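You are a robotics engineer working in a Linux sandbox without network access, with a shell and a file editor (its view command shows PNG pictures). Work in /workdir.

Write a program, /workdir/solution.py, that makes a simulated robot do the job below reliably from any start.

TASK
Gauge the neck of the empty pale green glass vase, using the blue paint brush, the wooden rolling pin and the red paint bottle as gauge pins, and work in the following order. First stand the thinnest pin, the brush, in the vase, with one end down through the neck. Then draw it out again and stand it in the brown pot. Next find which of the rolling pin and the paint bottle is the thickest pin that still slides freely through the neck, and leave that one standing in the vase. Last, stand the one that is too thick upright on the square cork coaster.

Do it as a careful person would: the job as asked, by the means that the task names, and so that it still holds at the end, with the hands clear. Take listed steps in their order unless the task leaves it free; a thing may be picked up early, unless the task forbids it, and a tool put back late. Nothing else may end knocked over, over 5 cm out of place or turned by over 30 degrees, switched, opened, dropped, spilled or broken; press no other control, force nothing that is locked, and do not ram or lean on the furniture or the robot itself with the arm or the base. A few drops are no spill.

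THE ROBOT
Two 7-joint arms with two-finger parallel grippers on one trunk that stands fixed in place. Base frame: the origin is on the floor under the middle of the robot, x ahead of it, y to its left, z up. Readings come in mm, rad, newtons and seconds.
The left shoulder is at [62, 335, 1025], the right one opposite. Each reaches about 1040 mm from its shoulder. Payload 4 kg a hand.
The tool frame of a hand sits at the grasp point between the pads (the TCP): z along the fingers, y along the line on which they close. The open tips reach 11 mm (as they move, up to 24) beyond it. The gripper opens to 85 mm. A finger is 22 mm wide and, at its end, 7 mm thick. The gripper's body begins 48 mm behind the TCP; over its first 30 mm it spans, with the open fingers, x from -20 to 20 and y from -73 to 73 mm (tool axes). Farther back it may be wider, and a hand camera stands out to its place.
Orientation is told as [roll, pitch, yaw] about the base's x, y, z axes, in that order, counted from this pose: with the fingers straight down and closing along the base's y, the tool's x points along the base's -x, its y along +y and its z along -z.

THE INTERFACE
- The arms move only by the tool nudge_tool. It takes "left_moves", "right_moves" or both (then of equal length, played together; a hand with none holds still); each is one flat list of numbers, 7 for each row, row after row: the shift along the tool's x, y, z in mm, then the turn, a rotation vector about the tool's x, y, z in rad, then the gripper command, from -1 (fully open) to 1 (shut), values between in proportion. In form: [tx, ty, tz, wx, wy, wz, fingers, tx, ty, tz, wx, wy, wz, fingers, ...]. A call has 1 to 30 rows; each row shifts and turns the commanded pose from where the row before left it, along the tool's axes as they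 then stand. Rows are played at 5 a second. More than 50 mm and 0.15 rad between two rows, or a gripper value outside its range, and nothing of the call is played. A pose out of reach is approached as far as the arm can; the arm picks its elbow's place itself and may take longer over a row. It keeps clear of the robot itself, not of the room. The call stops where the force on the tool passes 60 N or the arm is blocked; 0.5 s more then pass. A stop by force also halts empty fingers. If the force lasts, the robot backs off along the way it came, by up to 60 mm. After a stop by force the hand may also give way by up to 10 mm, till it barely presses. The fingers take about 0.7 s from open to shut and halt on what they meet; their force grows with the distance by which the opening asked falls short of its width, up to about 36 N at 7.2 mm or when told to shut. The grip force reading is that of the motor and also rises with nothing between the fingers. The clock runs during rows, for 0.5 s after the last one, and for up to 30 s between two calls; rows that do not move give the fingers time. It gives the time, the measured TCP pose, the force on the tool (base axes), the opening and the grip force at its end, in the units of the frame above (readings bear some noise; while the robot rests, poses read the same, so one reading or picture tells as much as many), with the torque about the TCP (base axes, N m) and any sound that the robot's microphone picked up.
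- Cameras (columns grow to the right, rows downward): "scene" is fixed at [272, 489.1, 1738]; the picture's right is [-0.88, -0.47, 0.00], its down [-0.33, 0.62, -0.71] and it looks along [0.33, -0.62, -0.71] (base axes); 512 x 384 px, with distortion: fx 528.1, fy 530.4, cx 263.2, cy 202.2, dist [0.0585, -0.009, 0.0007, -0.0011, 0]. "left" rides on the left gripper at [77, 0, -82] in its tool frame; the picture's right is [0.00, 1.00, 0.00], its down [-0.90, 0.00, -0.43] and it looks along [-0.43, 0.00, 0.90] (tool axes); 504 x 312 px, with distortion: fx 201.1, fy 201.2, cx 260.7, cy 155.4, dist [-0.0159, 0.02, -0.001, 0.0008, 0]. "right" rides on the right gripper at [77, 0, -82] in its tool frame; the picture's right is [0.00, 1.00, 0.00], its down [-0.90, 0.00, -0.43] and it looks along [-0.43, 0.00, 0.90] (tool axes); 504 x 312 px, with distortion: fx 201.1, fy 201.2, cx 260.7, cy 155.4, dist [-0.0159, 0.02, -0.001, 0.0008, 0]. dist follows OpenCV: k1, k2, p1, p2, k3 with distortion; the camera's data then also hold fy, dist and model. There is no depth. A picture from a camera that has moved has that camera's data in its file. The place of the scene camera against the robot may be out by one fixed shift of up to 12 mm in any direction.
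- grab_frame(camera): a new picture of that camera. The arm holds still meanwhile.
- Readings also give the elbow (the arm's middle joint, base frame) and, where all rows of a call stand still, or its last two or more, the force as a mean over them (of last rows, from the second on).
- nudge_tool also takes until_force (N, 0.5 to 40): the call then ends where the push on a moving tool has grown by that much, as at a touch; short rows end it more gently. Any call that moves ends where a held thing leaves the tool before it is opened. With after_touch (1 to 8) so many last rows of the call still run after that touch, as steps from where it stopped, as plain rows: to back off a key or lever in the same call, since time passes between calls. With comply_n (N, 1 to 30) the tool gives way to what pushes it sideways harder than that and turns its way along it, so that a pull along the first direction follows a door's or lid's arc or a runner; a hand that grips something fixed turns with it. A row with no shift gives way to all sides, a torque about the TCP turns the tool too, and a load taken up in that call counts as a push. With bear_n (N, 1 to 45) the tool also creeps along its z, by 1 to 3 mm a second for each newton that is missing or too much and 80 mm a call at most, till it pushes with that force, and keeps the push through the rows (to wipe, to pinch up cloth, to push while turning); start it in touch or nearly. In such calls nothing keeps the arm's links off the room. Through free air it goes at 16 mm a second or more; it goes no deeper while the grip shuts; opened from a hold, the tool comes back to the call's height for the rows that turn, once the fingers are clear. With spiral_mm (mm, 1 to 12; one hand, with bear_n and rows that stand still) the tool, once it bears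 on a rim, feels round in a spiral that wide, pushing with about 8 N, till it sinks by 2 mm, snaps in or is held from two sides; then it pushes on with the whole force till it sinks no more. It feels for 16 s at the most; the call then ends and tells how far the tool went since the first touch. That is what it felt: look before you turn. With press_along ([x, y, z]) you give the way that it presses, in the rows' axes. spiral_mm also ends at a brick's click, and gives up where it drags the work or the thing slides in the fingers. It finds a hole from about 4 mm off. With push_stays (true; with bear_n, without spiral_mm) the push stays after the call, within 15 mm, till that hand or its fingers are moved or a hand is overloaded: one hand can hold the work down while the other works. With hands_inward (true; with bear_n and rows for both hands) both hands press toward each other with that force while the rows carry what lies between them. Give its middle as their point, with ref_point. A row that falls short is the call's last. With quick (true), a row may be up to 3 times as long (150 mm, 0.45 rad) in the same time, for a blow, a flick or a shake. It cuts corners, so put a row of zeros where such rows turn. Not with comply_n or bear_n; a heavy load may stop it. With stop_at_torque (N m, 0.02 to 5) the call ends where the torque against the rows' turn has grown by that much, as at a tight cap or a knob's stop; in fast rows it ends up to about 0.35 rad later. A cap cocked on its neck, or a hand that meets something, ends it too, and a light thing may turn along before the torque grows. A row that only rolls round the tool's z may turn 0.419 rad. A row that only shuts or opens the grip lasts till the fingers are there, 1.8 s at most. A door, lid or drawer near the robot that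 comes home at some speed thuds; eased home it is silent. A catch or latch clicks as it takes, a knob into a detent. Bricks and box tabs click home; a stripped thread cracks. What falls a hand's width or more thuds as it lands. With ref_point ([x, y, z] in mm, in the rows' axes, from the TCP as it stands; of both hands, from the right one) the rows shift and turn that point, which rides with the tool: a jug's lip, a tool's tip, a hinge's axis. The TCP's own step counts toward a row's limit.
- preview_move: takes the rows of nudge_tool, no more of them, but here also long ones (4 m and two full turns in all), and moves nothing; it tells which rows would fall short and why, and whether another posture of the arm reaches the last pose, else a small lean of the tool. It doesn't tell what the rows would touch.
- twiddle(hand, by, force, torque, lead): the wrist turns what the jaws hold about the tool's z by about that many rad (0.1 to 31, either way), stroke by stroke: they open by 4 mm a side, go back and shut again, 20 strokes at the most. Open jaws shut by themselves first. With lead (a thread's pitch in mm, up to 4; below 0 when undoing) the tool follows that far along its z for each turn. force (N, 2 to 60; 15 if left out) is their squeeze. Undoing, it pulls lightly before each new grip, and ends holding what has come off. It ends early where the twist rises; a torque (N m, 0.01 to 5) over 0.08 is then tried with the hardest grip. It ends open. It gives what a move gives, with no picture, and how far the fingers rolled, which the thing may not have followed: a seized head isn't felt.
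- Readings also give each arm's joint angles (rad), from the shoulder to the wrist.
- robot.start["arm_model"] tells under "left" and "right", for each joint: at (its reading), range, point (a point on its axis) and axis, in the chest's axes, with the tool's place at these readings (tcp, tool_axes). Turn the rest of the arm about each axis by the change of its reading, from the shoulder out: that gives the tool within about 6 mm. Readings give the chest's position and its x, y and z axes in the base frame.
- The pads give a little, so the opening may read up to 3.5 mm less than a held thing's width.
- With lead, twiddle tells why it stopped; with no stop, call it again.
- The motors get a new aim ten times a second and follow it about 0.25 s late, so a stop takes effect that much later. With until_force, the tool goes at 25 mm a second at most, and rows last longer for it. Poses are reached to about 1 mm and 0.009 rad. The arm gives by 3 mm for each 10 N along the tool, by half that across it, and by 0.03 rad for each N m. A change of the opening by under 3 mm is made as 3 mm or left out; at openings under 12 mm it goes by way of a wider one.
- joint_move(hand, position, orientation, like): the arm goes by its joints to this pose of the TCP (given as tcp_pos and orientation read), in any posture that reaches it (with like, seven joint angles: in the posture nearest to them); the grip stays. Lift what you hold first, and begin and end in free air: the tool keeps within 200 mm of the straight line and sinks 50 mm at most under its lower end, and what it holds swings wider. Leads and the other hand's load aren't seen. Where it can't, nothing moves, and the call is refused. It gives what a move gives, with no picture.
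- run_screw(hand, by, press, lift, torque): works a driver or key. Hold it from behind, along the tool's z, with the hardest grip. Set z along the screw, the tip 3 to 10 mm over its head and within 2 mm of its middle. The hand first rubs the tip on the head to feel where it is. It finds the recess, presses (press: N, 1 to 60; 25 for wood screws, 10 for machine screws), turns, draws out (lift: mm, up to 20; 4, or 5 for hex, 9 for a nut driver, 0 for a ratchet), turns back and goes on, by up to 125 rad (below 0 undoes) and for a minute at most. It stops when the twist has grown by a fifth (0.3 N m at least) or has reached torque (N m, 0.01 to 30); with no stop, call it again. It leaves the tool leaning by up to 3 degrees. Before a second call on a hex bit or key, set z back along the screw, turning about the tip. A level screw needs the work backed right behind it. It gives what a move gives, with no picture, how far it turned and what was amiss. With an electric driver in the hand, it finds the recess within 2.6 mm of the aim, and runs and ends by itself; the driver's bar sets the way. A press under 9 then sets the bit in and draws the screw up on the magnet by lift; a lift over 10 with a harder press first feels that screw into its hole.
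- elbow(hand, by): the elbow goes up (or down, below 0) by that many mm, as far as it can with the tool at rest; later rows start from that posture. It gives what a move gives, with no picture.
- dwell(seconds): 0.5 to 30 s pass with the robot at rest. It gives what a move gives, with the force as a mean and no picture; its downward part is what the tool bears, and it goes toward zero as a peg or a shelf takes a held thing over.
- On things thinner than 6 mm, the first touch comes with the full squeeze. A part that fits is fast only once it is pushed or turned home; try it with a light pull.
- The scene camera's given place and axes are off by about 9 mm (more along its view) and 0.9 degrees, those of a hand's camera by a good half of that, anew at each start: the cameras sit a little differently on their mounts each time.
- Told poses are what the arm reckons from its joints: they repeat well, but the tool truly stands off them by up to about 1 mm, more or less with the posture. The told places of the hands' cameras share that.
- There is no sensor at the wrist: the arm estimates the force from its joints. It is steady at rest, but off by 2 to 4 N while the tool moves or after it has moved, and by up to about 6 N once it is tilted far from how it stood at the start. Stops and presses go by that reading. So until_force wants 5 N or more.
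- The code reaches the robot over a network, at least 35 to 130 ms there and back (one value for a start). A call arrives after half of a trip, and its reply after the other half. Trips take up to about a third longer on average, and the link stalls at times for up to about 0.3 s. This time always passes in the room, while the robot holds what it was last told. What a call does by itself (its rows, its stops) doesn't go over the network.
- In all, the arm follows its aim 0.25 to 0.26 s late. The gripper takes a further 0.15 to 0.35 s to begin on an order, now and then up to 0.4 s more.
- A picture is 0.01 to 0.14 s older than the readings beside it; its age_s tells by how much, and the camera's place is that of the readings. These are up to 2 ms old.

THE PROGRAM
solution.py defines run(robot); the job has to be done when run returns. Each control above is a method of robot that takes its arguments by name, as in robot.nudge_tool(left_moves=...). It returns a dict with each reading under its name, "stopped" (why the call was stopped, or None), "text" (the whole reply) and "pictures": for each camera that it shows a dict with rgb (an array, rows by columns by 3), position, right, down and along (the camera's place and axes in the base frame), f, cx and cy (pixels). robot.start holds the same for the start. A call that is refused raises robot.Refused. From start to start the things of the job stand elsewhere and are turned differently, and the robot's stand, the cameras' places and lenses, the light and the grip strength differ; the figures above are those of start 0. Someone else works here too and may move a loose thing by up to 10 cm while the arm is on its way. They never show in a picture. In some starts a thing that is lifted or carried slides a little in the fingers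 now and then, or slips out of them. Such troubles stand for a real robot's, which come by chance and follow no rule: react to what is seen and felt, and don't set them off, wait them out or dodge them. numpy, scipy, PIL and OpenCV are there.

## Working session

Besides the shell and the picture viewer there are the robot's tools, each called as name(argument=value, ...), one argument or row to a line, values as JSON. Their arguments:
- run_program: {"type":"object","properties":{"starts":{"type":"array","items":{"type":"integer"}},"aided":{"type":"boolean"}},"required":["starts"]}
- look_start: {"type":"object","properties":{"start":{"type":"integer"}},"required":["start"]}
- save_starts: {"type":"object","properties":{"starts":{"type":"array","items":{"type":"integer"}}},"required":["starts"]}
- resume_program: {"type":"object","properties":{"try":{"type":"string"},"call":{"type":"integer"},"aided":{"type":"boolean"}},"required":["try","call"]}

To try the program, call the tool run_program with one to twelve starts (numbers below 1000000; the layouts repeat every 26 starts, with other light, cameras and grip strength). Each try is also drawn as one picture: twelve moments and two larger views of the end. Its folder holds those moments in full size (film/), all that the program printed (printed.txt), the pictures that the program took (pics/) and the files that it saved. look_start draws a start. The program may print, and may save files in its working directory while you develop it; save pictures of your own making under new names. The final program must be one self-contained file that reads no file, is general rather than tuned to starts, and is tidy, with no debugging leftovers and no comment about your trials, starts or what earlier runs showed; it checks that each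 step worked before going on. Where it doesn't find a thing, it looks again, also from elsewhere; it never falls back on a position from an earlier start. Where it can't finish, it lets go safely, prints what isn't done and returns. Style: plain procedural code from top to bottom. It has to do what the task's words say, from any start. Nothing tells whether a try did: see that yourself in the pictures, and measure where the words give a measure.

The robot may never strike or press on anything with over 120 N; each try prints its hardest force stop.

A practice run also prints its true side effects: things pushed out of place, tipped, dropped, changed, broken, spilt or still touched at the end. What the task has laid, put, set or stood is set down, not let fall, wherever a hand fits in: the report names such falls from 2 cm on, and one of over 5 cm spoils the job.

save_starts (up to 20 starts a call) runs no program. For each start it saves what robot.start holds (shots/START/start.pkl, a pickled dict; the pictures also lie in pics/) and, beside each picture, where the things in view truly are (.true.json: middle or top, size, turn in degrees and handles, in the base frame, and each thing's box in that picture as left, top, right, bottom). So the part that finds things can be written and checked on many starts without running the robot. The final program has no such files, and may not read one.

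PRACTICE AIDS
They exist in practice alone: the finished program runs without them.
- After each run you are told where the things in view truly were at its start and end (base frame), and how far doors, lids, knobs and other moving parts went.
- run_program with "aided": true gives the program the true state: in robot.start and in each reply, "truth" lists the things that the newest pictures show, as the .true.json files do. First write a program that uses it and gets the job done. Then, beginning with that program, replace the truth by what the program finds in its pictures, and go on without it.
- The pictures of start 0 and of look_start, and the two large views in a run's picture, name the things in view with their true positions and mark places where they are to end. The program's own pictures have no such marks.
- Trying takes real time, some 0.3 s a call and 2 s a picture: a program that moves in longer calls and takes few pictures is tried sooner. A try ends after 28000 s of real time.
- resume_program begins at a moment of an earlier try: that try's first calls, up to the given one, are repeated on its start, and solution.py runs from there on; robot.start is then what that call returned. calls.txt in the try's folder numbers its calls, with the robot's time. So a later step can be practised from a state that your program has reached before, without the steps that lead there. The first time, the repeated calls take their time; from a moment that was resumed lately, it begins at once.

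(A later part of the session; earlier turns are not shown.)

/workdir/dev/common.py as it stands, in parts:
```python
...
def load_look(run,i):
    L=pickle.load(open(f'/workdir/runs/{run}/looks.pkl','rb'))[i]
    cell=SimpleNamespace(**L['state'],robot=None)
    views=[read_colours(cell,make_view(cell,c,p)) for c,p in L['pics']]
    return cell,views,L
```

```bash
cd /workdir; cat src/h_handle.py src/i_job.py; cat dev/tail.py dev/common.py dev/tr.sh
```

```text
# ---------------------------------------------------------------- handling

def approach(cell, hand, chain, points, side):
    """Bring the hand to the first of these postures, with the other hand out of its way and watching."""
    route = find_route(cell, hand, chain[0], alone=True)
    if route is None:
        raise Trouble(f"the {hand} arm found no free way")
    coming = np.vstack([np.linspace(a, b, 10) for a, b in itertools.pairwise(route)] + [chain[::-1]])
    if not watch(cell, OTHER[hand], points, coming, side):
        raise Trouble(f"the {OTHER[hand]} arm could not make room")
    follow_route(cell, hand, route)


def feel_down(cell, hand, depth, step=0.8):
    """Lower the hand slowly, by so much at most; says whether it met something."""
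    move_along(cell, hand, [shifted(tool_of(cell, hand), -depth * Z)], step, until_force=TOUCH)
    return bool(cell.reading["stopped"])


def check_unmoved(cell, before):
    """Raise where a thing is no longer where the plan had it."""
    for name, pose in before.items():
        if name != cell.held and apart(name, pose, cell.things[name]) > 12:
            raise Trouble(f"the {name} has moved")


def pick(cell, name, place):
    """Take up a pin in a grasp that suits the place where it is to go."""
    plans = plan_pick(cell, name, place) or plan_pick(cell, name, "top")
    if not plans:
        raise Trouble(f"the {name} cannot be reached")
    plan, before = plans[0], dict(cell.things)
    hand, opening = plan.hand, opening_for(name, before[name])
    lying = tilt_of_axis(before[name]) > 1.3
    grasp = forward(cell.arms[hand], plan.chain[2:3])[0][0]
    approach(cell, hand, plan.chain, axis_points(name, before[name], 8), None if lying else grasp[:3, 1])
    find(cell, [name], hand, plan.chain[::-1])
    check_unmoved(cell, before)
    set_fingers(cell, hand, opening)
    path = adjusted_pick(cell, name, plan, before[name])
    feels_top = lying and name == "brush"
    if not move_along(cell, hand, [path[0], shifted(path[2], 6 * feels_top * Z)], 5.0, until_force=GUARD):
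        raise Trouble(f"the hand met something on its way to the {name}")
    if feels_top and feel_down(cell, hand, 16):
        tool = tool_of(cell, hand)
        move_along(cell, hand, [shifted(tool, (tip_reach(8) - tip_reach(opening) + TIP_ROOM[name]) * Z)])
    look(cell)
    check_unmoved(cell, {name: before[name]})
    set_fingers(cell, hand, 0.0)
    if not -5 < opening_of(cell, hand) - GRIP_WIDTH[name] < 4:
        raise Trouble(f"the fingers did not close on the {name}")
    tool = tool_of(cell, hand)
    vessel = vessel_of(cell, name)
    cell.held, cell.holder, cell.in_hand = name, hand, between_pads(inverse(tool) @ cell.things[name])
    if vessel:
        lift = lifted_out(cell, vessel, tool @ cell.in_hand @ plan.end) @ inverse(cell.in_hand @ plan.end)
    else:
        lift = [shifted(tool, LIFT * Z)]
    if not move_along(cell, hand, lift, 5.0, until_force=GUARD + 4):
        raise Trouble(f"the {name} did not come free")


def adjusted_pick(cell, name, plan, planned_at):
    """The plan's path, carried over to where the pin is seen now."""
    pose = cell.things[name]
    if pose[:3, 2] @ planned_at[:3, 2] < 0:
        pose = pose @ upended(name)
    cell.things[name] = frame(pose[:3, 3], swung(planned_at[:3, :3], pose[:3, 2]))
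    return pick_paths(cell, name, plan.tool[None], plan.end[None], np.array([plan.roll]))[0]


def between_pads(in_hand):
    """A pin's pose in the tool frame once the pads have centred it."""
    axis = unit(in_hand[:3, 2] * [1, 0, 1])
    nearest = -in_hand[:3, 3] @ in_hand[:3, 2]
    middle = (in_hand[:3, 3] + nearest * in_hand[:3, 2]) * [1, 0, 1]
    return frame(middle - nearest * axis, swung(in_hand[:3, :3], axis))


def held_foot(cell):
    """The held pin's lower end in the tool frame, with x toward where the fingers point."""
    ends = [cell.in_hand] if cell.held == "bottle" else [cell.in_hand, cell.in_hand @ upended(cell.held)]
    foot = max(ends, key=lambda end: np.linalg.norm(end[:3, 3]))
    ahead = unit(Z - foot[2, 2] * foot[:3, 2])
    return frame(foot[:3, 3], np.column_stack([ahead, np.cross(foot[:3, 2], ahead), foot[:3, 2]]))


def carry(cell, place):
    """Bring the held pin over the place; gives the tool's path down to the pose of rest and away again."""
    name, hand = cell.held, cell.holder
    options = place_options(cell, hand, name, place, inverse(held_foot(cell))[None])
    if not len(options.costs):
        return None
    costs = options.costs + 0.25 * np.linalg.norm(options.chains[:, 0] - joints_of(cell, hand), axis=1)
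    best = np.argmin(costs + cell.mishaps * 0.3 * cell.dice.uniform(size=len(costs)))
    chain, rest, before = options.chains[best], options.rests[best], dict(cell.things)
    hover = forward(cell.arms[hand], chain[:1])[0][0]
    points = np.vstack([axis_points(name, hover @ cell.in_hand, 6), apply(rest, np.outer([0, 40, 80], Z))])
    approach(cell, hand, chain, points, hover[:3, 1])
    for _ in range(4):
        find(cell, [name] + [place] * (place != "top"), hand, chain[::-1])
        check_unmoved(cell, before)
        moved = 0 * Z if place == "top" else cell.things[place][:3, 3] - before[place][:3, 3]
        path = place_paths(cell, place, shifted(rest, moved)[None], inverse(held_foot(cell))[None])[0]
        if apart(name, path[0] @ cell.in_hand, cell.things[name]) > 60:
            break
        settled = apart(name, path[0] @ cell.in_hand, cell.things[name]) < 4
        move_along(cell, hand, path[:1], 8.0)
        if settled:
            return path
    raise Trouble(f"the {name} has shifted in the fingers")


def let_go(cell, path):
    name, hand = cell.held, cell.holder
    cell.held = None
    set_fingers(cell, hand, GRIP_WIDTH[name] + 28)
    tool = tool_of(cell, hand)
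    if not move_along(cell, hand, [tool @ inverse(path[-3]) @ path[-1]], 5.0, until_force=GUARD):
        raise Trouble(f"the hand met something as it left the {name}")
    set_fingers(cell, hand, OPEN)


def lower(cell, path, place):
    """Lower the held pin along the path; gives how far above its pose of rest it was stopped."""
    name, hand, rest = cell.held, cell.holder, path[-3]
    if name == "brush" and place in VESSELS:
        move_along(cell, hand, path[1:-2], 4.0, until_force=GUARD)
    else:
        fast_to = (length_of(place) + 4 - BOTTLE_TRIAL) if (name, place) == ("bottle", "vase") else 7
        if move_along(cell, hand, [shifted(rest, fast_to * Z)], 3.0, until_force=GUARD):
            feel_down(cell, hand, fast_to + 10 * (fast_to == 7))
    return (tool_of(cell, hand) - rest)[2, 3]


def back_off(cell, hand):
    """Take a hand out from among the things after a mishap."""
    tool = tool_of(cell, hand)
    if cell.held and cell.holder == hand:
        rise = cell.cabinet[2, 3] + length_of("vase") + 30 - axis_points(cell.held, cell.things[cell.held])[:, 2].min()
        near = clearance(thing_spheres(cell.held, cell.things[cell.held]), obstacles(cell)) < 15
        if near:
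            move_along(cell, hand, [shifted(tool, max(rise, 10) * Z)], 5.0, until_force=GUARD + 4)
        return
    if cell.asked[hand] < 1:
        set_fingers(cell, hand, opening_of(cell, hand) + 24)
    if clearance(placed(tool, hand_spheres(cell, hand)), obstacles(cell)) < 25:
        move_along(cell, hand, [tool @ frame(-HOVER * Z)], 5.0, until_force=GUARD)
    set_fingers(cell, hand, OPEN)


# ---------------------------------------------------------------- the job

def stands_at(cell, name, place):
    pose = cell.things[name]
    if cell.held == name:
        return False
    if place in VESSELS:
        return vessel_of(cell, name) == place
    if place == "top":
        return name != "bottle" or tilt_of(pose) < 0.2
    offset = (inverse(cell.things[place]) @ pose)[:2, 3]
    return tilt_of(pose) < 0.2 and np.abs(offset).max() < COASTER_HALF - radius_of(name)


def set_down(cell, place):
    """Set the held pin down at the place; says whether it got all the way there."""
    name, hand = cell.held, cell.holder
    path = carry(cell, place)
    if path is None:
        if place != "top":
            set_down(cell, "top")
        raise Trouble(f"the {name} was not held so that it could go to the {place}")
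    short = lower(cell, path, place)
    if short > 6:
        move_along(cell, hand, path[:1], 3.0)
        return False
    let_go(cell, path)
    return True


def insist(cell, step, *arguments):
    """Try a step again after each mishap."""
    for cell.mishaps in range(TRIES):
        try:
            return step(cell, *arguments)
        except Trouble as trouble:
            print(f"Trying again: {trouble}.")
            for hand in HANDS:
                back_off(cell, hand)
    raise Trouble("too many mishaps")


def hold(cell, name, place):
    if cell.held != name:
        find(cell, [name] + [place] * (place != "top"))
        pick(cell, name, place)


def stand(cell, name, place):
    """Stand a pin at the place, and see that it stands there."""
    if cell.held != name:
        find(cell, [name] + [place] * (place != "top"))
        if stands_at(cell, name, place):
            return
        pick(cell, name, place)
    if not set_down(cell, place):
        raise Trouble(f"the {name} was stopped on its way down to the {place}")
    find(cell, [name])
    if not stands_at(cell, name, place):
        raise Trouble(f"the {name} does not stand at the {place}")


def bottle_is_stopped(cell):
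    """Try the bottle's foot in the vase and draw it out again; says whether the neck stopped it."""
    if cell.held != "bottle":
        find(cell, ["bottle", "vase"])
        cell.bottle_spot = cell.things["bottle"][:3, 3] * [1, 1, 0] + cell.cabinet[2, 3] * Z
        pick(cell, "bottle", "vase")
    path = carry(cell, "vase")
    if path is None:
        set_down(cell, "top")
        raise Trouble("the bottle was not held so that it could go to the vase")
    short = lower(cell, path, "vase")
    move_along(cell, cell.holder, path[:1], 3.0)
    return short > 6


def new_cell(robot):
    """What is known about the robot and the room."""
    cell = SimpleNamespace(robot=robot, reading=robot.start, dice=np.random.default_rng(0), mishaps=0,
                           arms={hand: read_arm(robot.start, hand) for hand in HANDS},
                           asked={hand: OPEN for hand in HANDS}, whites={},
                           corrections={camera: frame() for camera in CAMERAS},
                           cabinet=None, things={}, held=None, holder=None, in_hand=None, bottle_spot=None)
    cell.mounts = {hand: inverse(tool_of(cell, hand)) @ told_pose(robot.start["pictures"][hand]) for hand in HANDS}
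    return cell


def run(robot):
    cell = new_cell(robot)
    survey(cell)
    find(cell, THINGS)
    cell.bottle_spot = cell.things["bottle"][:3, 3]
    insist(cell, stand, "brush", "vase")
    insist(cell, stand, "brush", "pot")
    print(insist(cell, bottle_is_stopped))
    insist(cell, stand, "bottle", "top")
    insist(cell, stand, "rolling pin", "vase")
    insist(cell, stand, "bottle", "coaster")


# ======== development hooks ========
import pickle, time, copy
np.set_printoptions(precision=1, suppress=True, linewidth=200)
TN={'paint brush':'brush','rolling pin':'rolling pin','paint bottle':'bottle','daisy vase':'vase','glazed pot':'pot','cork coaster':'coaster'}
DEV=SimpleNamespace(truth={},looks=[],pics=[],fits={},calls=0,log=open('trace.txt','w'),t0=time.time())
def trace(*a): print(*a,file=DEV.log,flush=True)
class Spy:
    def __init__(s,r): s.r=r;s.start=r.start;s.Refused=r.Refused
    def __getattr__(s,k):
        f=getattr(s.r,k)
        def g(**kw):
            DEV.calls+=1
            try: x=f(**kw)
            except s.Refused as e:
                trace('  REFUSED',k,e,{a:np.round(b,2).tolist() if a!='hand' else b for a,b in kw.items() if 'moves' not in a});raise
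            for t in x.get('truth') or []:
                if 'centre' in t and t['name'] in TN: DEV.truth[TN[t['name']]]=t
            if k=='grab_frame': DEV.pics.append((kw['camera'],x['pictures'][kw['camera']]))
            elif 'time' in x:
                h=kw.get('hand') or ('left' if 'left_moves' in kw else 'right')
                trace(f"  #{DEV.calls} t{x['time']:.0f} {k[:5]} {h[0]} n{len(kw.get(h+'_moves',[]))//7} uf{kw.get('until_force')}",np.array(x[h+'_tcp_pos']),'F',np.array(x[h+'_contact_force']),'w',x[h+'_grip_width'],x[h+'_finger_force'],'q',np.array(x[h+'_joint angles']),(x['stopped'] or '')[:130])
                if x.get('heard'): trace('     HEARD',x['heard'])
            return x
        return g
_locate,_look,_run,_new_cell=locate,look,run,new_cell
def locate(cell,views,name):
    f=_locate(cell,views,name);DEV.fits[name]=f;return f
def state(cell): return copy.deepcopy({k:v for k,v in vars(cell).items() if k not in('robot','reading')})|{'reading':{k:v for k,v in cell.reading.items() if k not in('pictures',)}}
def look(cell):
    st=state(cell);DEV.pics.clear();DEV.truth={};t=time.time()
    seen=_look(cell);out=[]
    for n in THINGS:
        f=DEV.fits.get(n);T=DEV.truth.get(n)
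        e=(axis_points(n,f.pose,3)[1]-T['centre']).round(0).astype(int).tolist() if f and T else '?'
        out.append(f"{n[:3]}{'*' if n==cell.held else ''}{'' if n in seen else ' UNSEEN'} {e} s{f.support:.2f} d{f.doubt:.1f}"+(f" t{np.degrees(tilt_of(f.pose)):.0f}/{T and T['tilt']}" if n in PINS else '') if f else n+' none')
    trace(f"LOOK {len(DEV.looks)} #{DEV.calls} {time.time()-t:.1f}s",' | '.join(out).replace(', ',','))
    DEV.looks.append(dict(state=st,pics=list(DEV.pics),truth=dict(DEV.truth),after=copy.deepcopy(cell.things)))
    return seen
def traced(name):
    f=globals()[name]
    def g(cell,*a,**k):
        trace('>',name,[x for x in a if isinstance(x,(str,float,int))],'#',DEV.calls)
        try: r=f(cell,*a,**k)
        except Trouble as e: trace('! ',name,e);raise
        if isinstance(r,(bool,float,np.floating,np.bool_)): trace('<',name,r)
        if name=='plan_pick' and r: p=r[0];t=p.tool;trace(f"  plan {p.hand} c{p.cost:.1f} h{t[2,3]:.0f} dip{np.degrees(-np.arcsin(t[2,2])):.0f} {'up' if t[2,0]>0 else 'dn'} e{int(p.end[2,3]>0)} r{np.degrees(p.roll):.0f}")
        if name=='survey': trace('  cabinet',cell.cabinet[:3,3])
        return r
    globals()[name]=g
for _n in ('survey','stand','pick','plan_pick','carry','lower','let_go','feel_down','watch','back_off','bottle_is_stopped'): traced(_n)
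def run(robot):
    try: _run(Spy(robot))
    finally:
        pickle.dump(DEV.looks,open('looks.pkl','wb'));trace('real',time.time()-DEV.t0)
import glob,pickle,time,sys,os
for _f in sorted(glob.glob('/workdir/src/[a-y]_*.py')): exec(compile(open(_f).read(),_f,'exec'))
np.set_printoptions(precision=2,suppress=True,linewidth=170)
TN={'paint brush':'brush','rolling pin':'rolling pin','paint bottle':'bottle','daisy vase':'vase','glazed pot':'pot','cork coaster':'coaster'}
def truth_poses(truth,out=None):
    out={} if out is None else out
    for t in truth or []:
        if 'centre' not in t: continue
        c=np.array(t['centre']);y=np.radians(t['yaw'])
        if t['name']=='bunch of daisies': out['daisies']=frame(c);continue
        n=TN.get(t['name'])
        if n is None: continue
        if n in('brush','rolling pin'):
            a=np.array([np.cos(y),np.sin(y),0]);out[n]=along(c-a*length_of(n)/2,a)
        else: out[n]=frame(c-Z*length_of(n)/2,about(Z,y))
    return out
def surveys():
    return sorted(glob.glob('/workdir/runs/00[67]_start*/log.pkl'))
def log_truth(log):
    out={}
    for l in log: truth_poses(l[2].get('truth'),out)
    return out
def blank_cell(s):
    cell=SimpleNamespace(robot=None,reading=s,arms={h:read_arm(s,h) for h in HANDS},asked={h:OPEN for h in HANDS},cabinet=None,things={},held=None,holder=None,in_hand=None,dice=np.random.default_rng(0),corrections={c:frame() for c in ('scene',)+HANDS},whites={})
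    cell.mounts={h:inverse(tool_of(cell,h))@told_pose(s['pictures'][h]) for h in HANDS}
    return cell
def draw(cell,view,names=None,S=3,span=3,poses=None):
    im=cv2.resize(np.clip(view.rgb[:,:,::-1]*205,0,255).astype(np.uint8),None,fx=S,fy=S,interpolation=cv2.INTER_CUBIC)
    im[cv2.resize(view.sight,None,fx=S,fy=S,interpolation=cv2.INTER_NEAREST)<2000]//=np.array([2,1,1],np.uint8)
    poses=poses or dict(cell.things,cabinet=cell.cabinet)
    for n in names or poses:
        P,G,O=match_outline(cell,view,n,poses[n],span)
        if not len(P): continue
        px,_=project(cell,view,P);d=unit((G@camera_pose(cell,view)[:3,:3])[:,:2])
        for p,dd,o in zip(px,d,O):
            f=lambda q: tuple(np.round((q+0.5)*S-0.5).astype(int))
            if np.isfinite(o): cv2.line(im,f(p),f(p+dd*o),(255,0,255),1);cv2.circle(im,f(p),1,(0,255,0),-1)
            else: cv2.circle(im,f(p),1,(0,0,255),-1)
    return im
def mont(ims,cols,f='/workdir/dev/v.png'):
    h=max(i.shape[0] for i in ims);w=max(i.shape[1] for i in ims)
    ims=[cv2.copyMakeBorder(i,0,h-i.shape[0],0,w-i.shape[1],0) for i in ims]
    while len(ims)%cols: ims.append(np.zeros_like(ims[0]))
    cv2.imwrite(f,np.vstack([np.hstack(ims[i:i+cols]) for i in range(0,len(ims),cols)]))
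def do_survey(log):
    cell=blank_cell(log[0][2]);views=[]
    for cam,c,r in log[1:]:
        cell.reading=r;views.append(make_view(cell,cam,c))
    hv=[v for v in views if v.camera!='scene']
    cell.cabinet=find_cabinet(cell,hv)
    for v in views[::-1]: read_colours(cell,v)
    sc={}
    for n in THINGS:
        c=resting_poses(cell,hv,n,n in('brush','rolling pin'))
        e=evidence(cell,hv,probe_points(n),c,8);cell.things[n]=c[e.argmax()];sc[n]=e.max()
    calibrate(cell,hv,(7,5,3))
    aim_scene_camera(cell,views[-1])
    calibrate(cell,views,(5,3,2.5,2.5))
    return cell,views,sc
def errs(cell,T):
    out={}
    for n in THINGS:
        a,b=axis_points(n,cell.things[n]),axis_points(n,T[n])
        if n=='rolling pin' and np.linalg.norm(a[0]-b[0])>100: b=b[::-1]
        d=(a-b).mean(0)
        if n in('brush','rolling pin'): d=np.array([d@T[n][:3,2],d@T[n][:3,1],d[2]])
        out[n]=d
    return out
def truth_calibrated(log):
    """cell with things at the truth and the cameras fitted to them"""
    global RESTING
    cell,views,sc=do_survey(log);T=log_truth(log)
    for n in THINGS: cell.things[n]=T[n]
    cell.cabinet[2,3]=930
    keep=RESTING;RESTING=(0.3,0.3,0.01,1e-5,1e-5,0.005)
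    calibrate(cell,views,(4,3,2.5));RESTING=keep
    return cell,views,T
def crop(cell,view,name,S=8,pad=12,span=3,over=True):
    px,d=project(cell,view,np.vstack([apply(cell.things[name],np.array([[x,y,z]],float)) for x in(-radius_of(name),radius_of(name)) for y in(-radius_of(name),radius_of(name)) for z in (0,length_of(name))]))
    lo=np.maximum(px.min(0)-pad,0).astype(int);hi=(px.max(0)+pad).astype(int)
    im=draw(cell,view,[name] if over else [],S=S,span=span) if over else cv2.resize(np.clip(view.rgb[:,:,::-1]*205,0,255).astype(np.uint8),None,fx=S,fy=S,interpolation=cv2.INTER_CUBIC)
    return im[lo[1]*S:hi[1]*S,lo[0]*S:hi[0]*S]
import json
def shot_cell(s):
    st=pickle.load(open(f'/workdir/shots/{s}/start.pkl','rb'));cell=blank_cell(st);T={}
    for k in (s,s+26):
        for f in glob.glob(f'/workdir/shots/{k}/pics/*.true.json'): truth_poses(json.load(open(f))['things'],T)
    cell.mishaps=0
    if 'daisies' in T:
        R=about(Z,-np.pi/4);p=T.pop('daisies')[:3,3]-R@[-309,359,0];cell.cabinet=frame([p[0],p[1],930],R)
    cell.things=T
    return cell
def load_look(run,i):
    L=pickle.load(open(f'/workdir/runs/{run}/looks.pkl','rb'))[i]
    cell=SimpleNamespace(**L['state'],robot=None)
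    views=[read_colours(cell,make_view(cell,c,p)) for c,p in L['pics']]
    return cell,views,L
#!/bin/bash
grep -v 'EXTRA\|TEXT' runs/$1/trace.txt | grep -B${2:-8} -A${3:-1} -m${4:-4} '^!  \(stand\|bottle_is\)' | cut -c1-${W:-250}
```

```bash
cd /workdir; ls runs; cut -c1-230 runs/009_start2/trace.txt | sed -n 1,200p
```

```text
003_start0
004_start0
005_start12
006_start3
006_start6
007_start0
007_start15
007_start17
007_start22
007_start24
007_start33
007_start44
007_start45
007_start8
007_start9
008_start0
009_start0
009_start1
009_start2
009_start3
009_start4
009_start5
> survey [] # 0
  #1 t1 nudge l n2 ufNone [ 337.7  165.7 1200.6] F [-1.3  0.2 -0.8] w 85.3 0.0 q [ 0.3  0.  -0.3  1.3  0.   1.8  2.6] 
     EXTRA left joints allow a turn about the tool's z of [0.349, -5.585]
     TEXT left joints allow a turn about the tool's z of: [0.349, -5.585]
  #2 t3 nudge r n5 ufNone [ 402.  -222.1 1199.7] F [0.3 1.5 0.4] w 85.3 0.0 q [-0.6  0.3 -1.3  1.2  0.3  1.8  2.5] 
     EXTRA right joints allow a turn about the tool's z of [5.76, -0.873]
     TEXT right joints allow a turn about the tool's z of: [5.76, -0.873]
  #3 t5 joint l n0 ufNone [ 345.1  174.5 1219.8] F [-0.2 -0.4 -0.2] w 85.3 0.0 q [-0.1 -0.1 -0.1  1.5 -0.5  1.7  2.2] 
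  #4 t8 joint l n0 ufNone [ 434.3  317.7 1249.3] F [-0.8 -2.1  1.8] w 85.3 0.0 q [-0.7 -0.1  0.   1.7 -1.   1.6  1.6] 
  #6 t11 joint r n0 ufNone [ 433.3 -191.1 1197.1] F [-0.8 -0.2  0.4] w 85.3 0.0 q [-0.2  0.3 -1.   1.2  0.4  1.8  1.5] 
  #7 t15 joint r n0 ufNone [ 456.9 -156.5 1206.7] F [-0.1 -0.4 -0.2] w 85.3 0.0 q [ 0.1  0.3 -0.8  1.1  0.5  1.7  0.4] 
  #8 t20 joint r n0 ufNone [ 486.5  -84.7 1206.1] F [ 0.8 -2.2 -1.3] w 85.3 0.1 q [ 0.5  0.3 -0.4  1.1  0.5  1.7 -0.9] 
  #9 t24 joint r n0 ufNone [ 490.4   -2.8 1229.7] F [ 0.8 -1.9 -0.1] w 85.3 0.1 q [ 1.   0.4 -0.   1.   0.6  1.6 -2.2] 
  #11 t29 joint r n0 ufNone [ 539.8  -61.2 1203.6] F [ 0.6 -0.9 -0.1] w 85.3 0.0 q [ 0.6  0.3 -0.   1.1  0.3  1.3 -1.1] 
  #12 t33 joint r n0 ufNone [ 583.5 -129.5 1209.8] F [ 0.2 -1.3  0.7] w 85.3 0.1 q [ 0.3  0.2 -0.1  1.3  0.   1.1 -0. ] 
  #14 t36 joint r n0 ufNone [ 579.6 -152.8 1207.2] F [ 0.  -0.7  0.6] w 85.3 0.1 q [ 0.1  0.3 -0.1  1.2 -0.3  1.3  0.9] 
  #15 t40 joint r n0 ufNone [ 576.6 -169.6 1234.7] F [-1.  -0.2  1.4] w 85.3 0.0 q [-0.   0.3 -0.1  1.  -0.5  1.5  1.9] 
  #17 t43 joint r n0 ufNone [ 442.8 -257.1 1250.3] F [ 1.  -0.2  1.1] w 85.3 0.0 q [-0.4 -0.2  0.   1.8 -0.9  1.3  1.4] 
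  #19 t46 joint l n0 ufNone [ 611.1  270.9 1390.2] F [ 0.5 -0.9  2.3] w 85.3 0.0 q [-0.5 -0.  -0.2  1.6 -1.4  0.8  1.5] 
  #20 t49 joint l n0 ufNone [ 677.5  237.9 1465.9] F [-0.7 -1.7  3.2] w 85.3 0.0 q [-0.3  0.  -0.4  1.5 -1.8  0.1  1.4] 
  #21 t52 joint l n0 ufNone [ 645.   172.3 1377. ] F [0.2 0.9 2.8] w 85.3 0.0 q [ 0.5  0.  -0.1  1.5 -2.2 -0.6  1.2] 
  #22 t55 joint l n0 ufNone [ 450.6   74.  1228.8] F [-0.1  0.   3. ] w 85.3 0.0 q [ 0.8  0.1 -0.1  1.4 -2.6 -1.4  1.1] 
  #24 t58 joint l n0 ufNone [ 431.2  137.4 1292.3] F [ 0.8 -1.2  1.2] w 85.3 0.0 q [ 1.3 -0.2  0.4  1.5 -2.5 -1.3  1.9] 
  #25 t62 joint l n0 ufNone [ 473.8  172.6 1209. ] F [-1.1 -0.5  1.9] w 85.3 0.1 q [ 2.  -0.5  1.   1.6 -2.4 -1.3  2.7] 
  #27 t64 joint l n0 ufNone [ 582.1  192.7 1457.9] F [1.1 0.2 2.5] w 85.3 0.0 q [ 1.6 -0.4  0.8  1.5 -2.1 -0.7  2.6] 
  #28 t67 joint l n0 ufNone [ 559.   126.6 1632.1] F [ 0.1 -2.8  0.8] w 85.3 0.1 q [ 1.2 -0.2  0.6  1.4 -1.7 -0.1  2.5] 
  #29 t69 joint l n0 ufNone [ 552.5   16.7 1595.9] F [ 0.  -2.9  1.3] w 85.3 0.1 q [ 0.8 -0.   0.4  1.3 -1.4  0.4  2.4] 
  #30 t72 joint l n0 ufNone [ 583.2   29.5 1409.8] F [ 2.  -1.6  2.3] w 85.3 0.0 q [ 0.3  0.1  0.2  1.2 -1.   1.   2.2] 
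  #31 t74 joint l n0 ufNone [ 550.8  199.1 1234.2] F [0.1 0.1 0.7] w 85.3 0.0 q [-0.1  0.3 -0.   1.1 -0.6  1.6  2.1] 
  #33 t77 joint l n0 ufNone [ 434.2  317.8 1250. ] F [ 1.1 -1.9  0.2] w 85.3 0.1 q [-0.7 -0.1  0.   1.7 -1.   1.5  1.6] 
  cabinet [694.9 -11.9 927. ]
LOOK 0 #38 1.9s pot [0,1,-3] s0.98 d0.4 | vas [0,1,-3] s0.84 d0.3 | coa [1,1,-3] s0.95 d0.4 | bot [1,1,-3] s0.86 d0.4 t0/0 | rol [3,1,-3] s0.95 d0.6 t90/9 | bru [1,1,-3] s0.79 d0.6 t90/0
> stand ['brush', 'vase'] # 38
LOOK 1 #41 1.8s pot [0,1,-3] s0.98 d0.4 | vas [0,1,-3] s0.85 d0.3 | coa [1,1,-3] s0.94 d0.4 | bot [1,1,-3] s0.85 d0.4 t0/0 | rol [3,1,-3] s0.96 d0.6 t90/9 | bru [1,1,-3] s0.80 d0.6 t90/0
> pick ['brush', 'vase'] # 41
> plan_pick ['brush', 'vase'] # 41
  plan right c1.2 h176 dip15 dn e0 r0
> watch ['left'] # 41
  #42 t84 joint l n0 ufNone [ 503.9  213.4 1237.1] F [ 0.7 -0.4  0.9] w 85.3 0.1 q [-0.4  0.  -0.2  1.6 -0.9  1.3  1.4] 
  #43 t86 joint l n0 ufNone [ 567.9  153.3 1163.5] F [-0.5  0.   1.3] w 85.3 0.1 q [ 0.   0.2  0.   1.5 -0.7  1.1  1.2] 
< watch True
  #44 t89 joint r n0 ufNone [ 519.  -188.5 1135.5] F [-0.7 -1.   1.6] w 85.3 0.1 q [ 0.   0.2  0.   1.5 -0.5  1.2  0.7] 
  #45 t92 joint r n0 ufNone [ 582.5  -32.4 1027.2] F [ 0.5 -0.1  1.4] w 85.3 0.0 q [ 0.5  0.5  0.   1.2 -0.   1.1  0.1] 
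LOOK 2 #48 1.9s pot [0,0,-3] s0.78 d0.3 | vas [0,1,-3] s0.87 d0.2 | coa [2,0,-3] s0.92 d0.3 | bot [2,0,-3] s0.85 d0.5 t0/0 | rol [1,1,-3] s0.99 d0.5 t90/9 | bru [-1,0,-3] s0.91 d0.4 t90/0
  #49 t95 nudge r n1 ufNone [ 582.5  -32.7 1027.3] F [ 0.6 -0.1  1.4] w 27.7 0.1 q [ 0.5  0.5  0.   1.2 -0.   1.1  0.1] 
     EXTRA left_mean force [-0.46, -1.47, 0.99]
     EXTRA right_mean force [0.66, -0.1, 1.36]
     EXTRA right joints allow a turn about the tool's z of [3.665, -3.491]
     TEXT left_mean force: [-0.46, -1.47, 0.99]
     TEXT right_mean force: [0.66, -0.1, 1.36]
     TEXT right joints allow a turn about the tool's z of: [3.665, -3.491]
  #50 t96 nudge r n2 ufNone [ 582.4  -32.7 1027.2] F [ 0.6 -0.1  1.4] w 27.7 0.1 q [ 0.5  0.5  0.   1.2 -0.   1.1  0.1] 
     EXTRA left_mean force [-0.46, -1.46, 1.02]
     EXTRA right_mean force [0.66, -0.11, 1.36]
     EXTRA right joints allow a turn about the tool's z of [3.665, -3.491]
     TEXT left_mean force: [-0.46, -1.46, 1.02]
     TEXT right_mean force: [0.66, -0.11, 1.36]
     TEXT right joints allow a turn about the tool's z of: [3.665, -3.491]
  #51 t99 nudge r n15 uf9.0 [597.7 -24.5 959.5] F [0.5 0.9 1.4] w 27.7 0.0 q [ 0.5  0.6 -0.   1.3 -0.   1.   0.1] 
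     EXTRA right joints allow a turn about the tool's z of [3.665, -3.665]
     TEXT right joints allow a turn about the tool's z of: [3.665, -3.665]
> feel_down ['right', 16] # 51
  #52 t102 nudge r n20 uf5.0 [597.7 -24.6 955.6] F [-0.3 -0.4  2.1] w 27.7 0.1 q [ 0.5  0.6 -0.   1.3 -0.   0.9  0.1] stopped in row 12 (right hand): the force on the tool changed by as much as was asked; the commanded pose now li
     EXTRA right joints allow a turn about the tool's z of [3.665, -3.665]
     EXTRA stopped in row 12 (right hand) the force on the tool changed by as much as was asked; the commanded pose now lies on the row's line, as far along as the tool got
     TEXT right joints allow a turn about the tool's z of: [3.665, -3.665]
< feel_down True
  #53 t103 nudge r n1 ufNone [597.9 -24.4 956.6] F [-0.9  0.2  1.1] w 27.7 0.0 q [ 0.5  0.6 -0.   1.3 -0.   0.9  0.1] 
     EXTRA right joints allow a turn about the tool's z of [3.665, -3.665]
     TEXT right joints allow a turn about the tool's z of: [3.665, -3.665]
LOOK 3 #56 1.7s pot [-1,1,-3] s0.72 d0.4 | vas [0,1,-3] s0.95 d0.3 | coa [3,-1,-3] s0.87 d0.2 | bot [0,2,-3] s0.70 d1.0 t0/0 | rol [1,1,-3] s1.00 d0.5 t90/9 | bru [-2,-2,-2] s0.76 d0.5 t90/30
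!  pick the brush has moved
!  stand the brush has moved
> back_off ['left'] # 56
  #57 t105 nudge l n1 ufNone [ 567.9  153.7 1163.5] F [-0.4 -1.4  1. ] w 85.3 0.0 q [ 0.   0.2  0.   1.5 -0.7  1.1  1.2] 
     EXTRA left_mean force [-0.47, -1.41, 0.95]
     EXTRA right_mean force [-0.89, 0.29, 1.07]
     EXTRA left joints allow a turn about the tool's z of [1.92, -4.363]
     TEXT left_mean force: [-0.47, -1.41, 0.95]
     TEXT right_mean force: [-0.89, 0.29, 1.07]
     TEXT left joints allow a turn about the tool's z of: [1.92, -4.363]
  #58 t106 nudge l n2 ufNone [ 567.9  153.7 1163.5] F [-0.4 -1.5  1. ] w 85.3 0.0 q [ 0.   0.2  0.   1.5 -0.7  1.1  1.2] 
     EXTRA left_mean force [-0.47, -1.43, 0.94]
     EXTRA right_mean force [-0.88, 0.29, 1.09]
     EXTRA left joints allow a turn about the tool's z of [1.92, -4.363]
     TEXT left_mean force: [-0.47, -1.43, 0.94]
     TEXT right_mean force: [-0.88, 0.29, 1.09]
     TEXT left joints allow a turn about the tool's z of: [1.92, -4.363]
> back_off ['right'] # 58
  #59 t110 nudge r n15 uf9.0 [ 581.4  -34.3 1030.3] F [ 0.8 -0.1  0.9] w 27.7 0.1 q [ 0.5  0.5 -0.   1.2 -0.   1.1  0.1] 
     EXTRA right joints allow a turn about the tool's z of [3.665, -3.491]
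     TEXT right joints allow a turn about the tool's z of: [3.665, -3.491]
  #60 t111 nudge r n1 ufNone [ 581.6  -34.5 1029.4] F [ 0.5 -0.4  0.8] w 85.0 0.0 q [ 0.5  0.5 -0.   1.2 -0.   1.1  0.1] 
     EXTRA left_mean force [-0.43, -1.39, 0.95]
     EXTRA right_mean force [0.47, -0.24, 0.82]
     EXTRA right joints allow a turn about the tool's z of [3.665, -3.491]
     TEXT left_mean force: [-0.43, -1.39, 0.95]
     TEXT right_mean force: [0.47, -0.24, 0.82]
     TEXT right joints allow a turn about the tool's z of: [3.665, -3.491]
  #61 t112 nudge r n2 ufNone [ 581.6  -34.5 1029.4] F [ 0.5 -0.3  0.9] w 85.0 0.0 q [ 0.5  0.5 -0.   1.2 -0.   1.1  0.1] 
     EXTRA left_mean force [-0.46, -1.39, 0.96]
     EXTRA right_mean force [0.47, -0.3, 0.82]
     EXTRA right joints allow a turn about the tool's z of [3.665, -3.491]
     TEXT left_mean force: [-0.46, -1.39, 0.96]
     TEXT right_mean force: [0.47, -0.3, 0.82]
     TEXT right joints allow a turn about the tool's z of: [3.665, -3.491]
> stand ['brush', 'vase'] # 61
LOOK 4 #64 2.3s pot [-1,0,-3] s0.72 d0.3 | vas [0,1,-3] s0.87 d0.2 | coa [2,0,-3] s0.91 d0.3 | bot [2,0,-3] s0.85 d0.4 t0/0 | rol [1,1,-3] s0.99 d0.5 t90/9 | bru [-2,-2,-2] s0.83 d0.4 t90/30
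> pick ['brush', 'vase'] # 64
> plan_pick ['brush', 'vase'] # 64
  plan right c3.6 h168 dip-15 up e1 r0
> watch ['left'] # 64
  #65 t117 joint l n0 ufNone [ 503.5  174.4 1051.9] F [ 1.1 -1.1  1.2] w 85.3 0.0 q [-0.2  0.2 -0.   2.1 -1.3  1.   2.1] 
< watch True
  #66 t119 joint r n0 ufNone [ 617.8   44.1 1026.5] F [ 0.1 -0.2  0.9] w 85.0 0.0 q [ 0.6  0.7 -0.   0.9  0.   1.3 -0.1] 
LOOK 5 #69 2.0s pot [0,0,-3] s0.61 d0.3 | vas [0,1,-3] s0.70 d0.2 | coa [2,-1,-3] s0.91 d0.3 | bot [1,1,-3] s0.78 d1.3 t0/0 | rol [2,0,-3] s0.90 d0.7 t90/9 | bru [-1,-2,-2] s0.83 d0.6 t90/30
  #70 t121 nudge r n1 ufNone [ 617.5   44.6 1026.4] F [-0.2 -0.5  0.6] w 27.7 0.0 q [ 0.6  0.7 -0.   0.9  0.   1.3 -0.1] 
     EXTRA left_mean force [1.01, -0.9, 0.93]
     EXTRA right_mean force [-0.01, -0.64, 0.6]
     EXTRA right joints allow a turn about the tool's z of [3.142, -3.491]
     TEXT left_mean force: [1.01, -0.9, 0.93]
     TEXT right_mean force: [-0.01, -0.64, 0.6]
     TEXT right joints allow a turn about the tool's z of: [3.142, -3.491]
  #71 t122 nudge r n2 ufNone [ 617.5   44.5 1026.5] F [-0.2 -0.5  0.6] w 27.7 0.0 q [ 0.6  0.7 -0.   0.9  0.   1.3 -0.1] 
     EXTRA left_mean force [1.02, -0.9, 0.95]
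     EXTRA right_mean force [-0.25, -0.55, 0.62]
     EXTRA right joints allow a turn about the tool's z of [3.142, -3.491]
     TEXT left_mean force: [1.02, -0.9, 0.95]
     TEXT right_mean force: [-0.25, -0.55, 0.62]
     TEXT right joints allow a turn about the tool's z of: [3.142, -3.491]
  #72 t126 nudge r n15 uf9.0 [635.3  52.4 961.3] F [-0.4  0.   0.7] w 27.7 0.1 q [ 0.6  0.8 -0.   1.   0.   1.1 -0.1] 
     EXTRA right joints allow a turn about the tool's z of [3.316, -3.491]
     TEXT right joints allow a turn about the tool's z of: [3.316, -3.491]
> feel_down ['right', 16] # 72
  #73 t129 nudge r n21 uf5.0 [634.8  52.6 955.7] F [-1.3  0.1  1.4] w 28.1 0.1 q [ 0.6  0.8 -0.   1.   0.   1.1 -0.1] stopped in row 13 (right hand): the force on the tool changed by as much as was asked; the commanded pose now li
     EXTRA right joints allow a turn about the tool's z of [3.316, -3.491]
     EXTRA stopped in row 13 (right hand) the force on the tool changed by as much as was asked; the commanded pose now lies on the row's line, as far along as the tool got
     TEXT right joints allow a turn about the tool's z of: [3.316, -3.491]
< feel_down True
  #74 t130 nudge r n1 ufNone [634.8  52.6 956.7] F [-1.5  0.7  1. ] w 28.1 0.0 q [ 0.6  0.8 -0.   1.   0.   1.1 -0.1] 
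     EXTRA right joints allow a turn about the tool's z of [3.316, -3.491]
     TEXT right joints allow a turn about the tool's z of: [3.316, -3.491]
LOOK 6 #77 1.7s pot [0,0,-3] s0.71 d0.5 | vas [1,0,-3] s0.65 d0.2 | coa [3,-2,-3] s0.86 d0.4 | bot [2,-1,-3] s0.47 d3.6 t0/0 | rol [2,0,-3] s0.86 d0.8 t90/9 | bru [2,0,-2] s0.76 d0.5 t90/30
  #78 t132 nudge r n1 ufNone [634.8  52.6 956.8] F [-1.5  0.8  0.9] w 7.2 23.9 q [ 0.6  0.8 -0.   1.   0.   1.1 -0.1] 
     EXTRA left_mean force [1.1, -0.91, 0.99]
     EXTRA right_mean force [-1.48, 0.73, 0.98]
     EXTRA right joints allow a turn about the tool's z of [3.316, -3.491]
     TEXT left_mean force: [1.1, -0.91, 0.99]
     TEXT right_mean force: [-1.48, 0.73, 0.98]
     TEXT right joints allow a turn about the tool's z of: [3.316, -3.491]
  #79 t133 nudge r n2 ufNone [634.8  52.6 956.9] F [-1.5  0.6  1. ] w 7.2 23.5 q [ 0.6  0.8 -0.   1.   0.   1.1 -0.1] 
     EXTRA left_mean force [1.08, -0.92, 1.01]
     EXTRA right_mean force [-1.48, 0.72, 0.99]
     EXTRA right joints allow a turn about the tool's z of [3.316, -3.491]
     TEXT left_mean force: [1.08, -0.92, 1.01]
     TEXT right_mean force: [-1.48, 0.72, 0.99]
     TEXT right joints allow a turn about the tool's z of: [3.316, -3.491]
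  #80 t137 nudge r n15 uf13.0 [ 635.    52.5 1027. ] F [-0.1 -0.6 -0.5] w 7.2 24.1 q [ 0.6  0.8 -0.   0.8  0.   1.3 -0.1] 
     EXTRA right joints allow a turn about the tool's z of [3.142, -3.491]
     TEXT right joints allow a turn about the tool's z of: [3.142, -3.491]
> carry ['vase'] # 80
> watch ['left'] # 80
  #81 t139 joint l n0 ufNone [ 441.   308.3 1141. ] F [-0.3 -2.   1.4] w 85.3 0.1 q [-0.4 -0.1  0.4  2.2 -1.2  1.2  1.6] 
  #82 t142 joint l n0 ufNone [ 330.8  372.4 1229.3] F [-0.8 -0.7  0. ] w 85.3 0.0 q [-0.5 -0.4  0.8  2.3 -1.1  1.5  1.2] 
< watch True
  #83 t145 joint r n0 ufNone [ 679.4  -43.5 1094.1] F [ 1.1 -2.2 -2.4] w 7.2 23.8 q [ 0.8  0.7  0.1  0.9  0.8  1.3 -1. ] 
  #84 t148 joint r n0 ufNone [ 682.8    7.2 1288.9] F [ 1.7 -3.2 -3.5] w 7.2 23.4 q [ 1.   0.7  0.1  1.1  1.6  1.3 -1.8] 
!  carry the right arm refused a move: it found no way there; nothing moved
!  stand the right arm refused a move: it found no way there; nothing moved
> back_off ['left'] # 85
  #86 t149 nudge l n1 ufNone [ 330.8  372.4 1229.4] F [-0.9 -0.5  0.4] w 85.3 0.0 q [-0.5 -0.4  0.8  2.3 -1.1  1.5  1.2] 
     EXTRA left_mean force [-1.04, -0.5, 0.35]
     EXTRA right_mean force [1.69, -3.1, -3.36]
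     EXTRA left joints allow a turn about the tool's z of [4.887, -4.363]
     TEXT left_mean force: [-1.04, -0.5, 0.35]
     TEXT right_mean force: [1.69, -3.1, -3.36]
     TEXT left joints allow a turn about the tool's z of: [4.887, -4.363]
  #87 t150 nudge l n2 ufNone [ 330.8  372.4 1229.4] F [-1.  -0.3  0.4] w 85.3 0.1 q [-0.5 -0.4  0.8  2.3 -1.1  1.5  1.2] 
     EXTRA left_mean force [-1.02, -0.51, 0.32]
     EXTRA right_mean force [1.7, -3.09, -3.37]
     EXTRA left joints allow a turn about the tool's z of [4.887, -4.363]
     TEXT left_mean force: [-1.02, -0.51, 0.32]
     TEXT right_mean force: [1.7, -3.09, -3.37]
     TEXT left joints allow a turn about the tool's z of: [4.887, -4.363]
> back_off ['right'] # 87
> stand ['brush', 'vase'] # 87
> carry ['vase'] # 87
> watch ['left'] # 87
  #88 t153 joint l n0 ufNone [ 359.7  347.9 1321.8] F [-0.9 -0.1  0.3] w 85.3 0.1 q [-0.5 -0.5  0.3  1.9 -1.   1.4  0.5] 
< watch True
!  carry the right arm refused a move: it found no way there; nothing moved
!  stand the right arm refused a move: it found no way there; nothing moved
> back_off ['left'] # 89
  #90 t154 nudge l n1 ufNone [ 359.7  348.  1321.6] F [-0.8  0.2  0.3] w 85.3 0.0 q [-0.5 -0.5  0.3  1.9 -1.   1.4  0.6] 
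     EXTRA left_mean force [-0.83, 0.06, 0.37]
     EXTRA right_mean force [2.12, -2.82, -3.37]
     EXTRA left joints allow a turn about the tool's z of [4.538, -3.84]
     TEXT left_mean force: [-0.83, 0.06, 0.37]
     TEXT right_mean force: [2.12, -2.82, -3.37]
     TEXT left joints allow a turn about the tool's z of: [4.538, -3.84]
```

View /workdir/runs/009_start2/film.png

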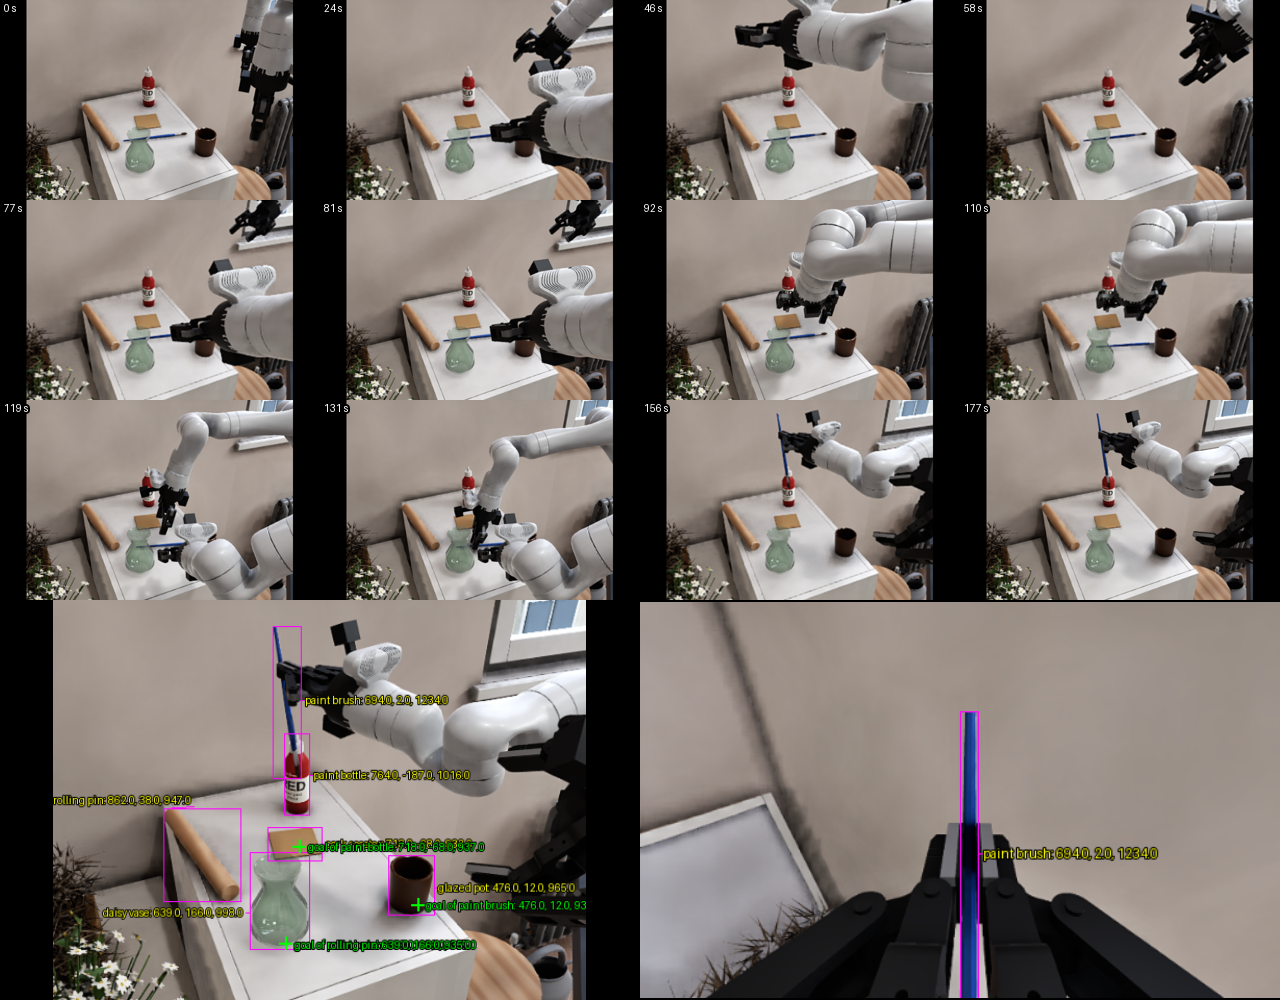

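```bash
cd /workdir; ls runs/009_start2; sed -n 80,90p runs/009_start2/calls.txt | cut -c1-600; grep -n -i refus runs/009_start5/trace.txt | head; grep -n -i -B2 -A2 refus runs/009_start5/calls.txt | cut -c1-400 | head -20
```

```text
calls.txt
film
film.png
looks.pkl
pics
printed.txt
solution.py
trace.txt
80 136.9 s nudge_tool
81 139.4 s joint_move
82 141.6 s joint_move
83 145.0 s joint_move
84 148.4 s joint_move
85 149.4 s nudge_tool
86 150.4 s nudge_tool
87 153.2 s joint_move
88 154.2 s nudge_tool
89 155.2 s nudge_tool
90 156.3 s joint_move
426:!  carry the right arm refused a move: it found no way there; nothing moved
427:!  stand the right arm refused a move: it found no way there; nothing moved
```

```bash
cd /workdir; grep -v 'EXTRA\|TEXT' runs/009_start5/trace.txt | grep -B8 -A16 -m1 'refused' | cut -c1-200; cat > dev/t9.py <<'E'
exec(open('/workdir/dev/common.py').read())
cell,views,L=load_look('009_start2',6)
print(cell.things.keys(), cell.reading['right_joint angles'])
print(pickle.load(open('shots/2/start.pkl','rb'))['arm_model']['right'])
E
python dev/t9.py
```

```text
LOOK 19 #182 1.8s pot [0,-1,0] s0.70 d0.7 | vas [0,0,0] s0.91 d0.2 | coa [0,1,0] s1.00 d0.4 | bot [0,-1,0] s0.78 d1.0 t0/0 | rol [1,0,0] s0.87 d0.4 t90/0 | bru [-2,3,-1] s0.83 d7.6 t140/58
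  #183 t304 nudge r n1 ufNone [664.4   1.4 962.1] F [0.1 0.7 2. ] w 33.6 20.0 q [ 0.5  0.8 -0.   1.   0.   1.1  0.4] 
  #184 t305 nudge r n2 ufNone [664.4   1.4 962.1] F [1.2 1.2 0.7] w 33.6 19.6 q [ 0.5  0.8 -0.   1.   0.   1.1  0.4] 
  #185 t308 nudge r n14 uf13.0 [ 664.8    1.8 1032.2] F [-1.2  1.  -1.6] w 33.6 19.6 q [ 0.5  0.8 -0.   0.8  0.   1.3  0.4] 
> carry ['vase'] # 185
> watch ['left'] # 185
  #186 t312 joint l n0 ufNone [ 355.5  246.8 1283.3] F [-0.5  3.4  2.4] w 85.0 0.2 q [ 0.3 -0.7  0.3  2.  -0.6  0.8  1.6] 
< watch True
!  carry the right arm refused a move: it found no way there; nothing moved
!  stand the right arm refused a move: it found no way there; nothing moved
> back_off ['left'] # 187
  #188 t313 nudge l n1 ufNone [ 355.8  246.7 1283.1] F [-0.5  3.3  2.2] w 85.0 0.0 q [ 0.3 -0.7  0.3  2.  -0.6  0.8  1.6] 
  #189 t314 nudge l n2 ufNone [ 355.8  246.8 1283.2] F [-0.3  3.3  2.2] w 85.0 0.0 q [ 0.3 -0.7  0.3  2.  -0.6  0.8  1.6] 
> back_off ['right'] # 189
> stand ['rolling pin', 'vase'] # 189
> carry ['vase'] # 189
> watch ['left'] # 189
  #190 t315 joint l n0 ufNone [ 355.8  246.7 1283.2] F [-0.5  3.2  2.2] w 85.0 0.1 q [ 0.3 -0.7  0.3  2.  -0.6  0.8  1.6] 
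< watch True
  #191 t318 joint r n0 ufNone [ 650.    22.6 1121.3] F [-1.7  0.4 -1.6] w 33.6 20.2 q [ 0.3  0.6 -0.   0.9 -0.5  1.2 -0.3] 
  #192 t321 joint r n0 ufNone [ 661.5    7.9 1275.7] F [-0.4  1.8 -2.7] w 33.6 19.8 q [ 0.1  0.5  0.   1.  -1.1  1.2 -1. ] 
  #193 t323 joint r n0 ufNone [ 572.2  107.9 1273.2] F [-0.3  0.2 -1.7] w 33.6 19.9 q [ 0.3  0.4 -0.   1.3 -1.4  1.1 -1.5] 
LOOK 20 #196 2.1s pot [0,-1,0] s0.72 d0.4 | vas [0,-1,0] s0.99 d0.3 | coa [0,0,0] s0.97 d0.4 | bot [0,-1,0] s0.82 d0.6 t0/0 | rol* [1,0,2] s0.89 d0.3 t179/90 | bru [-1,-1,1] s0.97 d1.4 t143/58
  #197 t325 nudge r n1 ufNone [ 571.7  108.6 1271.6] F [-0.5  0.4 -1.3] w 33.6 19.8 q [ 0.3  0.4 -0.   1.3 -1.4  1.1 -1.5] 
> lower ['vase'] # 197
dict_keys(['pot', 'vase', 'coaster', 'bottle', 'rolling pin', 'brush']) [0.592, 0.803, -0.009, 0.967, 0.033, 1.112, -0.119]
{'at': [-0.6634, 0.34313, -1.36607, 1.43326, 0.33632, 1.63206, 2.47208], 'range': [[-3.05433, 3.05433], [-2.19911, 2.19911], [-3.05433, 3.05433], [0.03491, 2.53073], [-3.05433, 3.05433], [-2.04204, 2.04204], [-3.05433, 3.05433]], 'point': [[60.0, -330.0, -128.4], [56.7, -334.2, 0.0], [108.5, -382.8, 198.1], [160.5, -421.8, 398.3], [319.9, -288.1, 413.2], [402.7, -222.4, 419.7], [402.6, -222.3, 252.3]], 'axis': [[0.0, 0.0, 1.0], [0.6157, 0.7879, 0.0], [-0.2651, 0.2072, -0.9417], [-0.6013, 0.728, 0.3294], [-0.783, -0.619, -0.0614], [-0.6202, 0.7845, 0.0], [-0.0001, -0.0001, 1.0]], 'slides': [False, False, False, False, False, False, False], 'tcp': [402.6, -222.3, 110.2], 'tool_axes': [[-1.0, 0.0006, -0.0001], [0.0006, 1.0, 0.0001], [0.0001, 0.0001, -1.0]]}
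```

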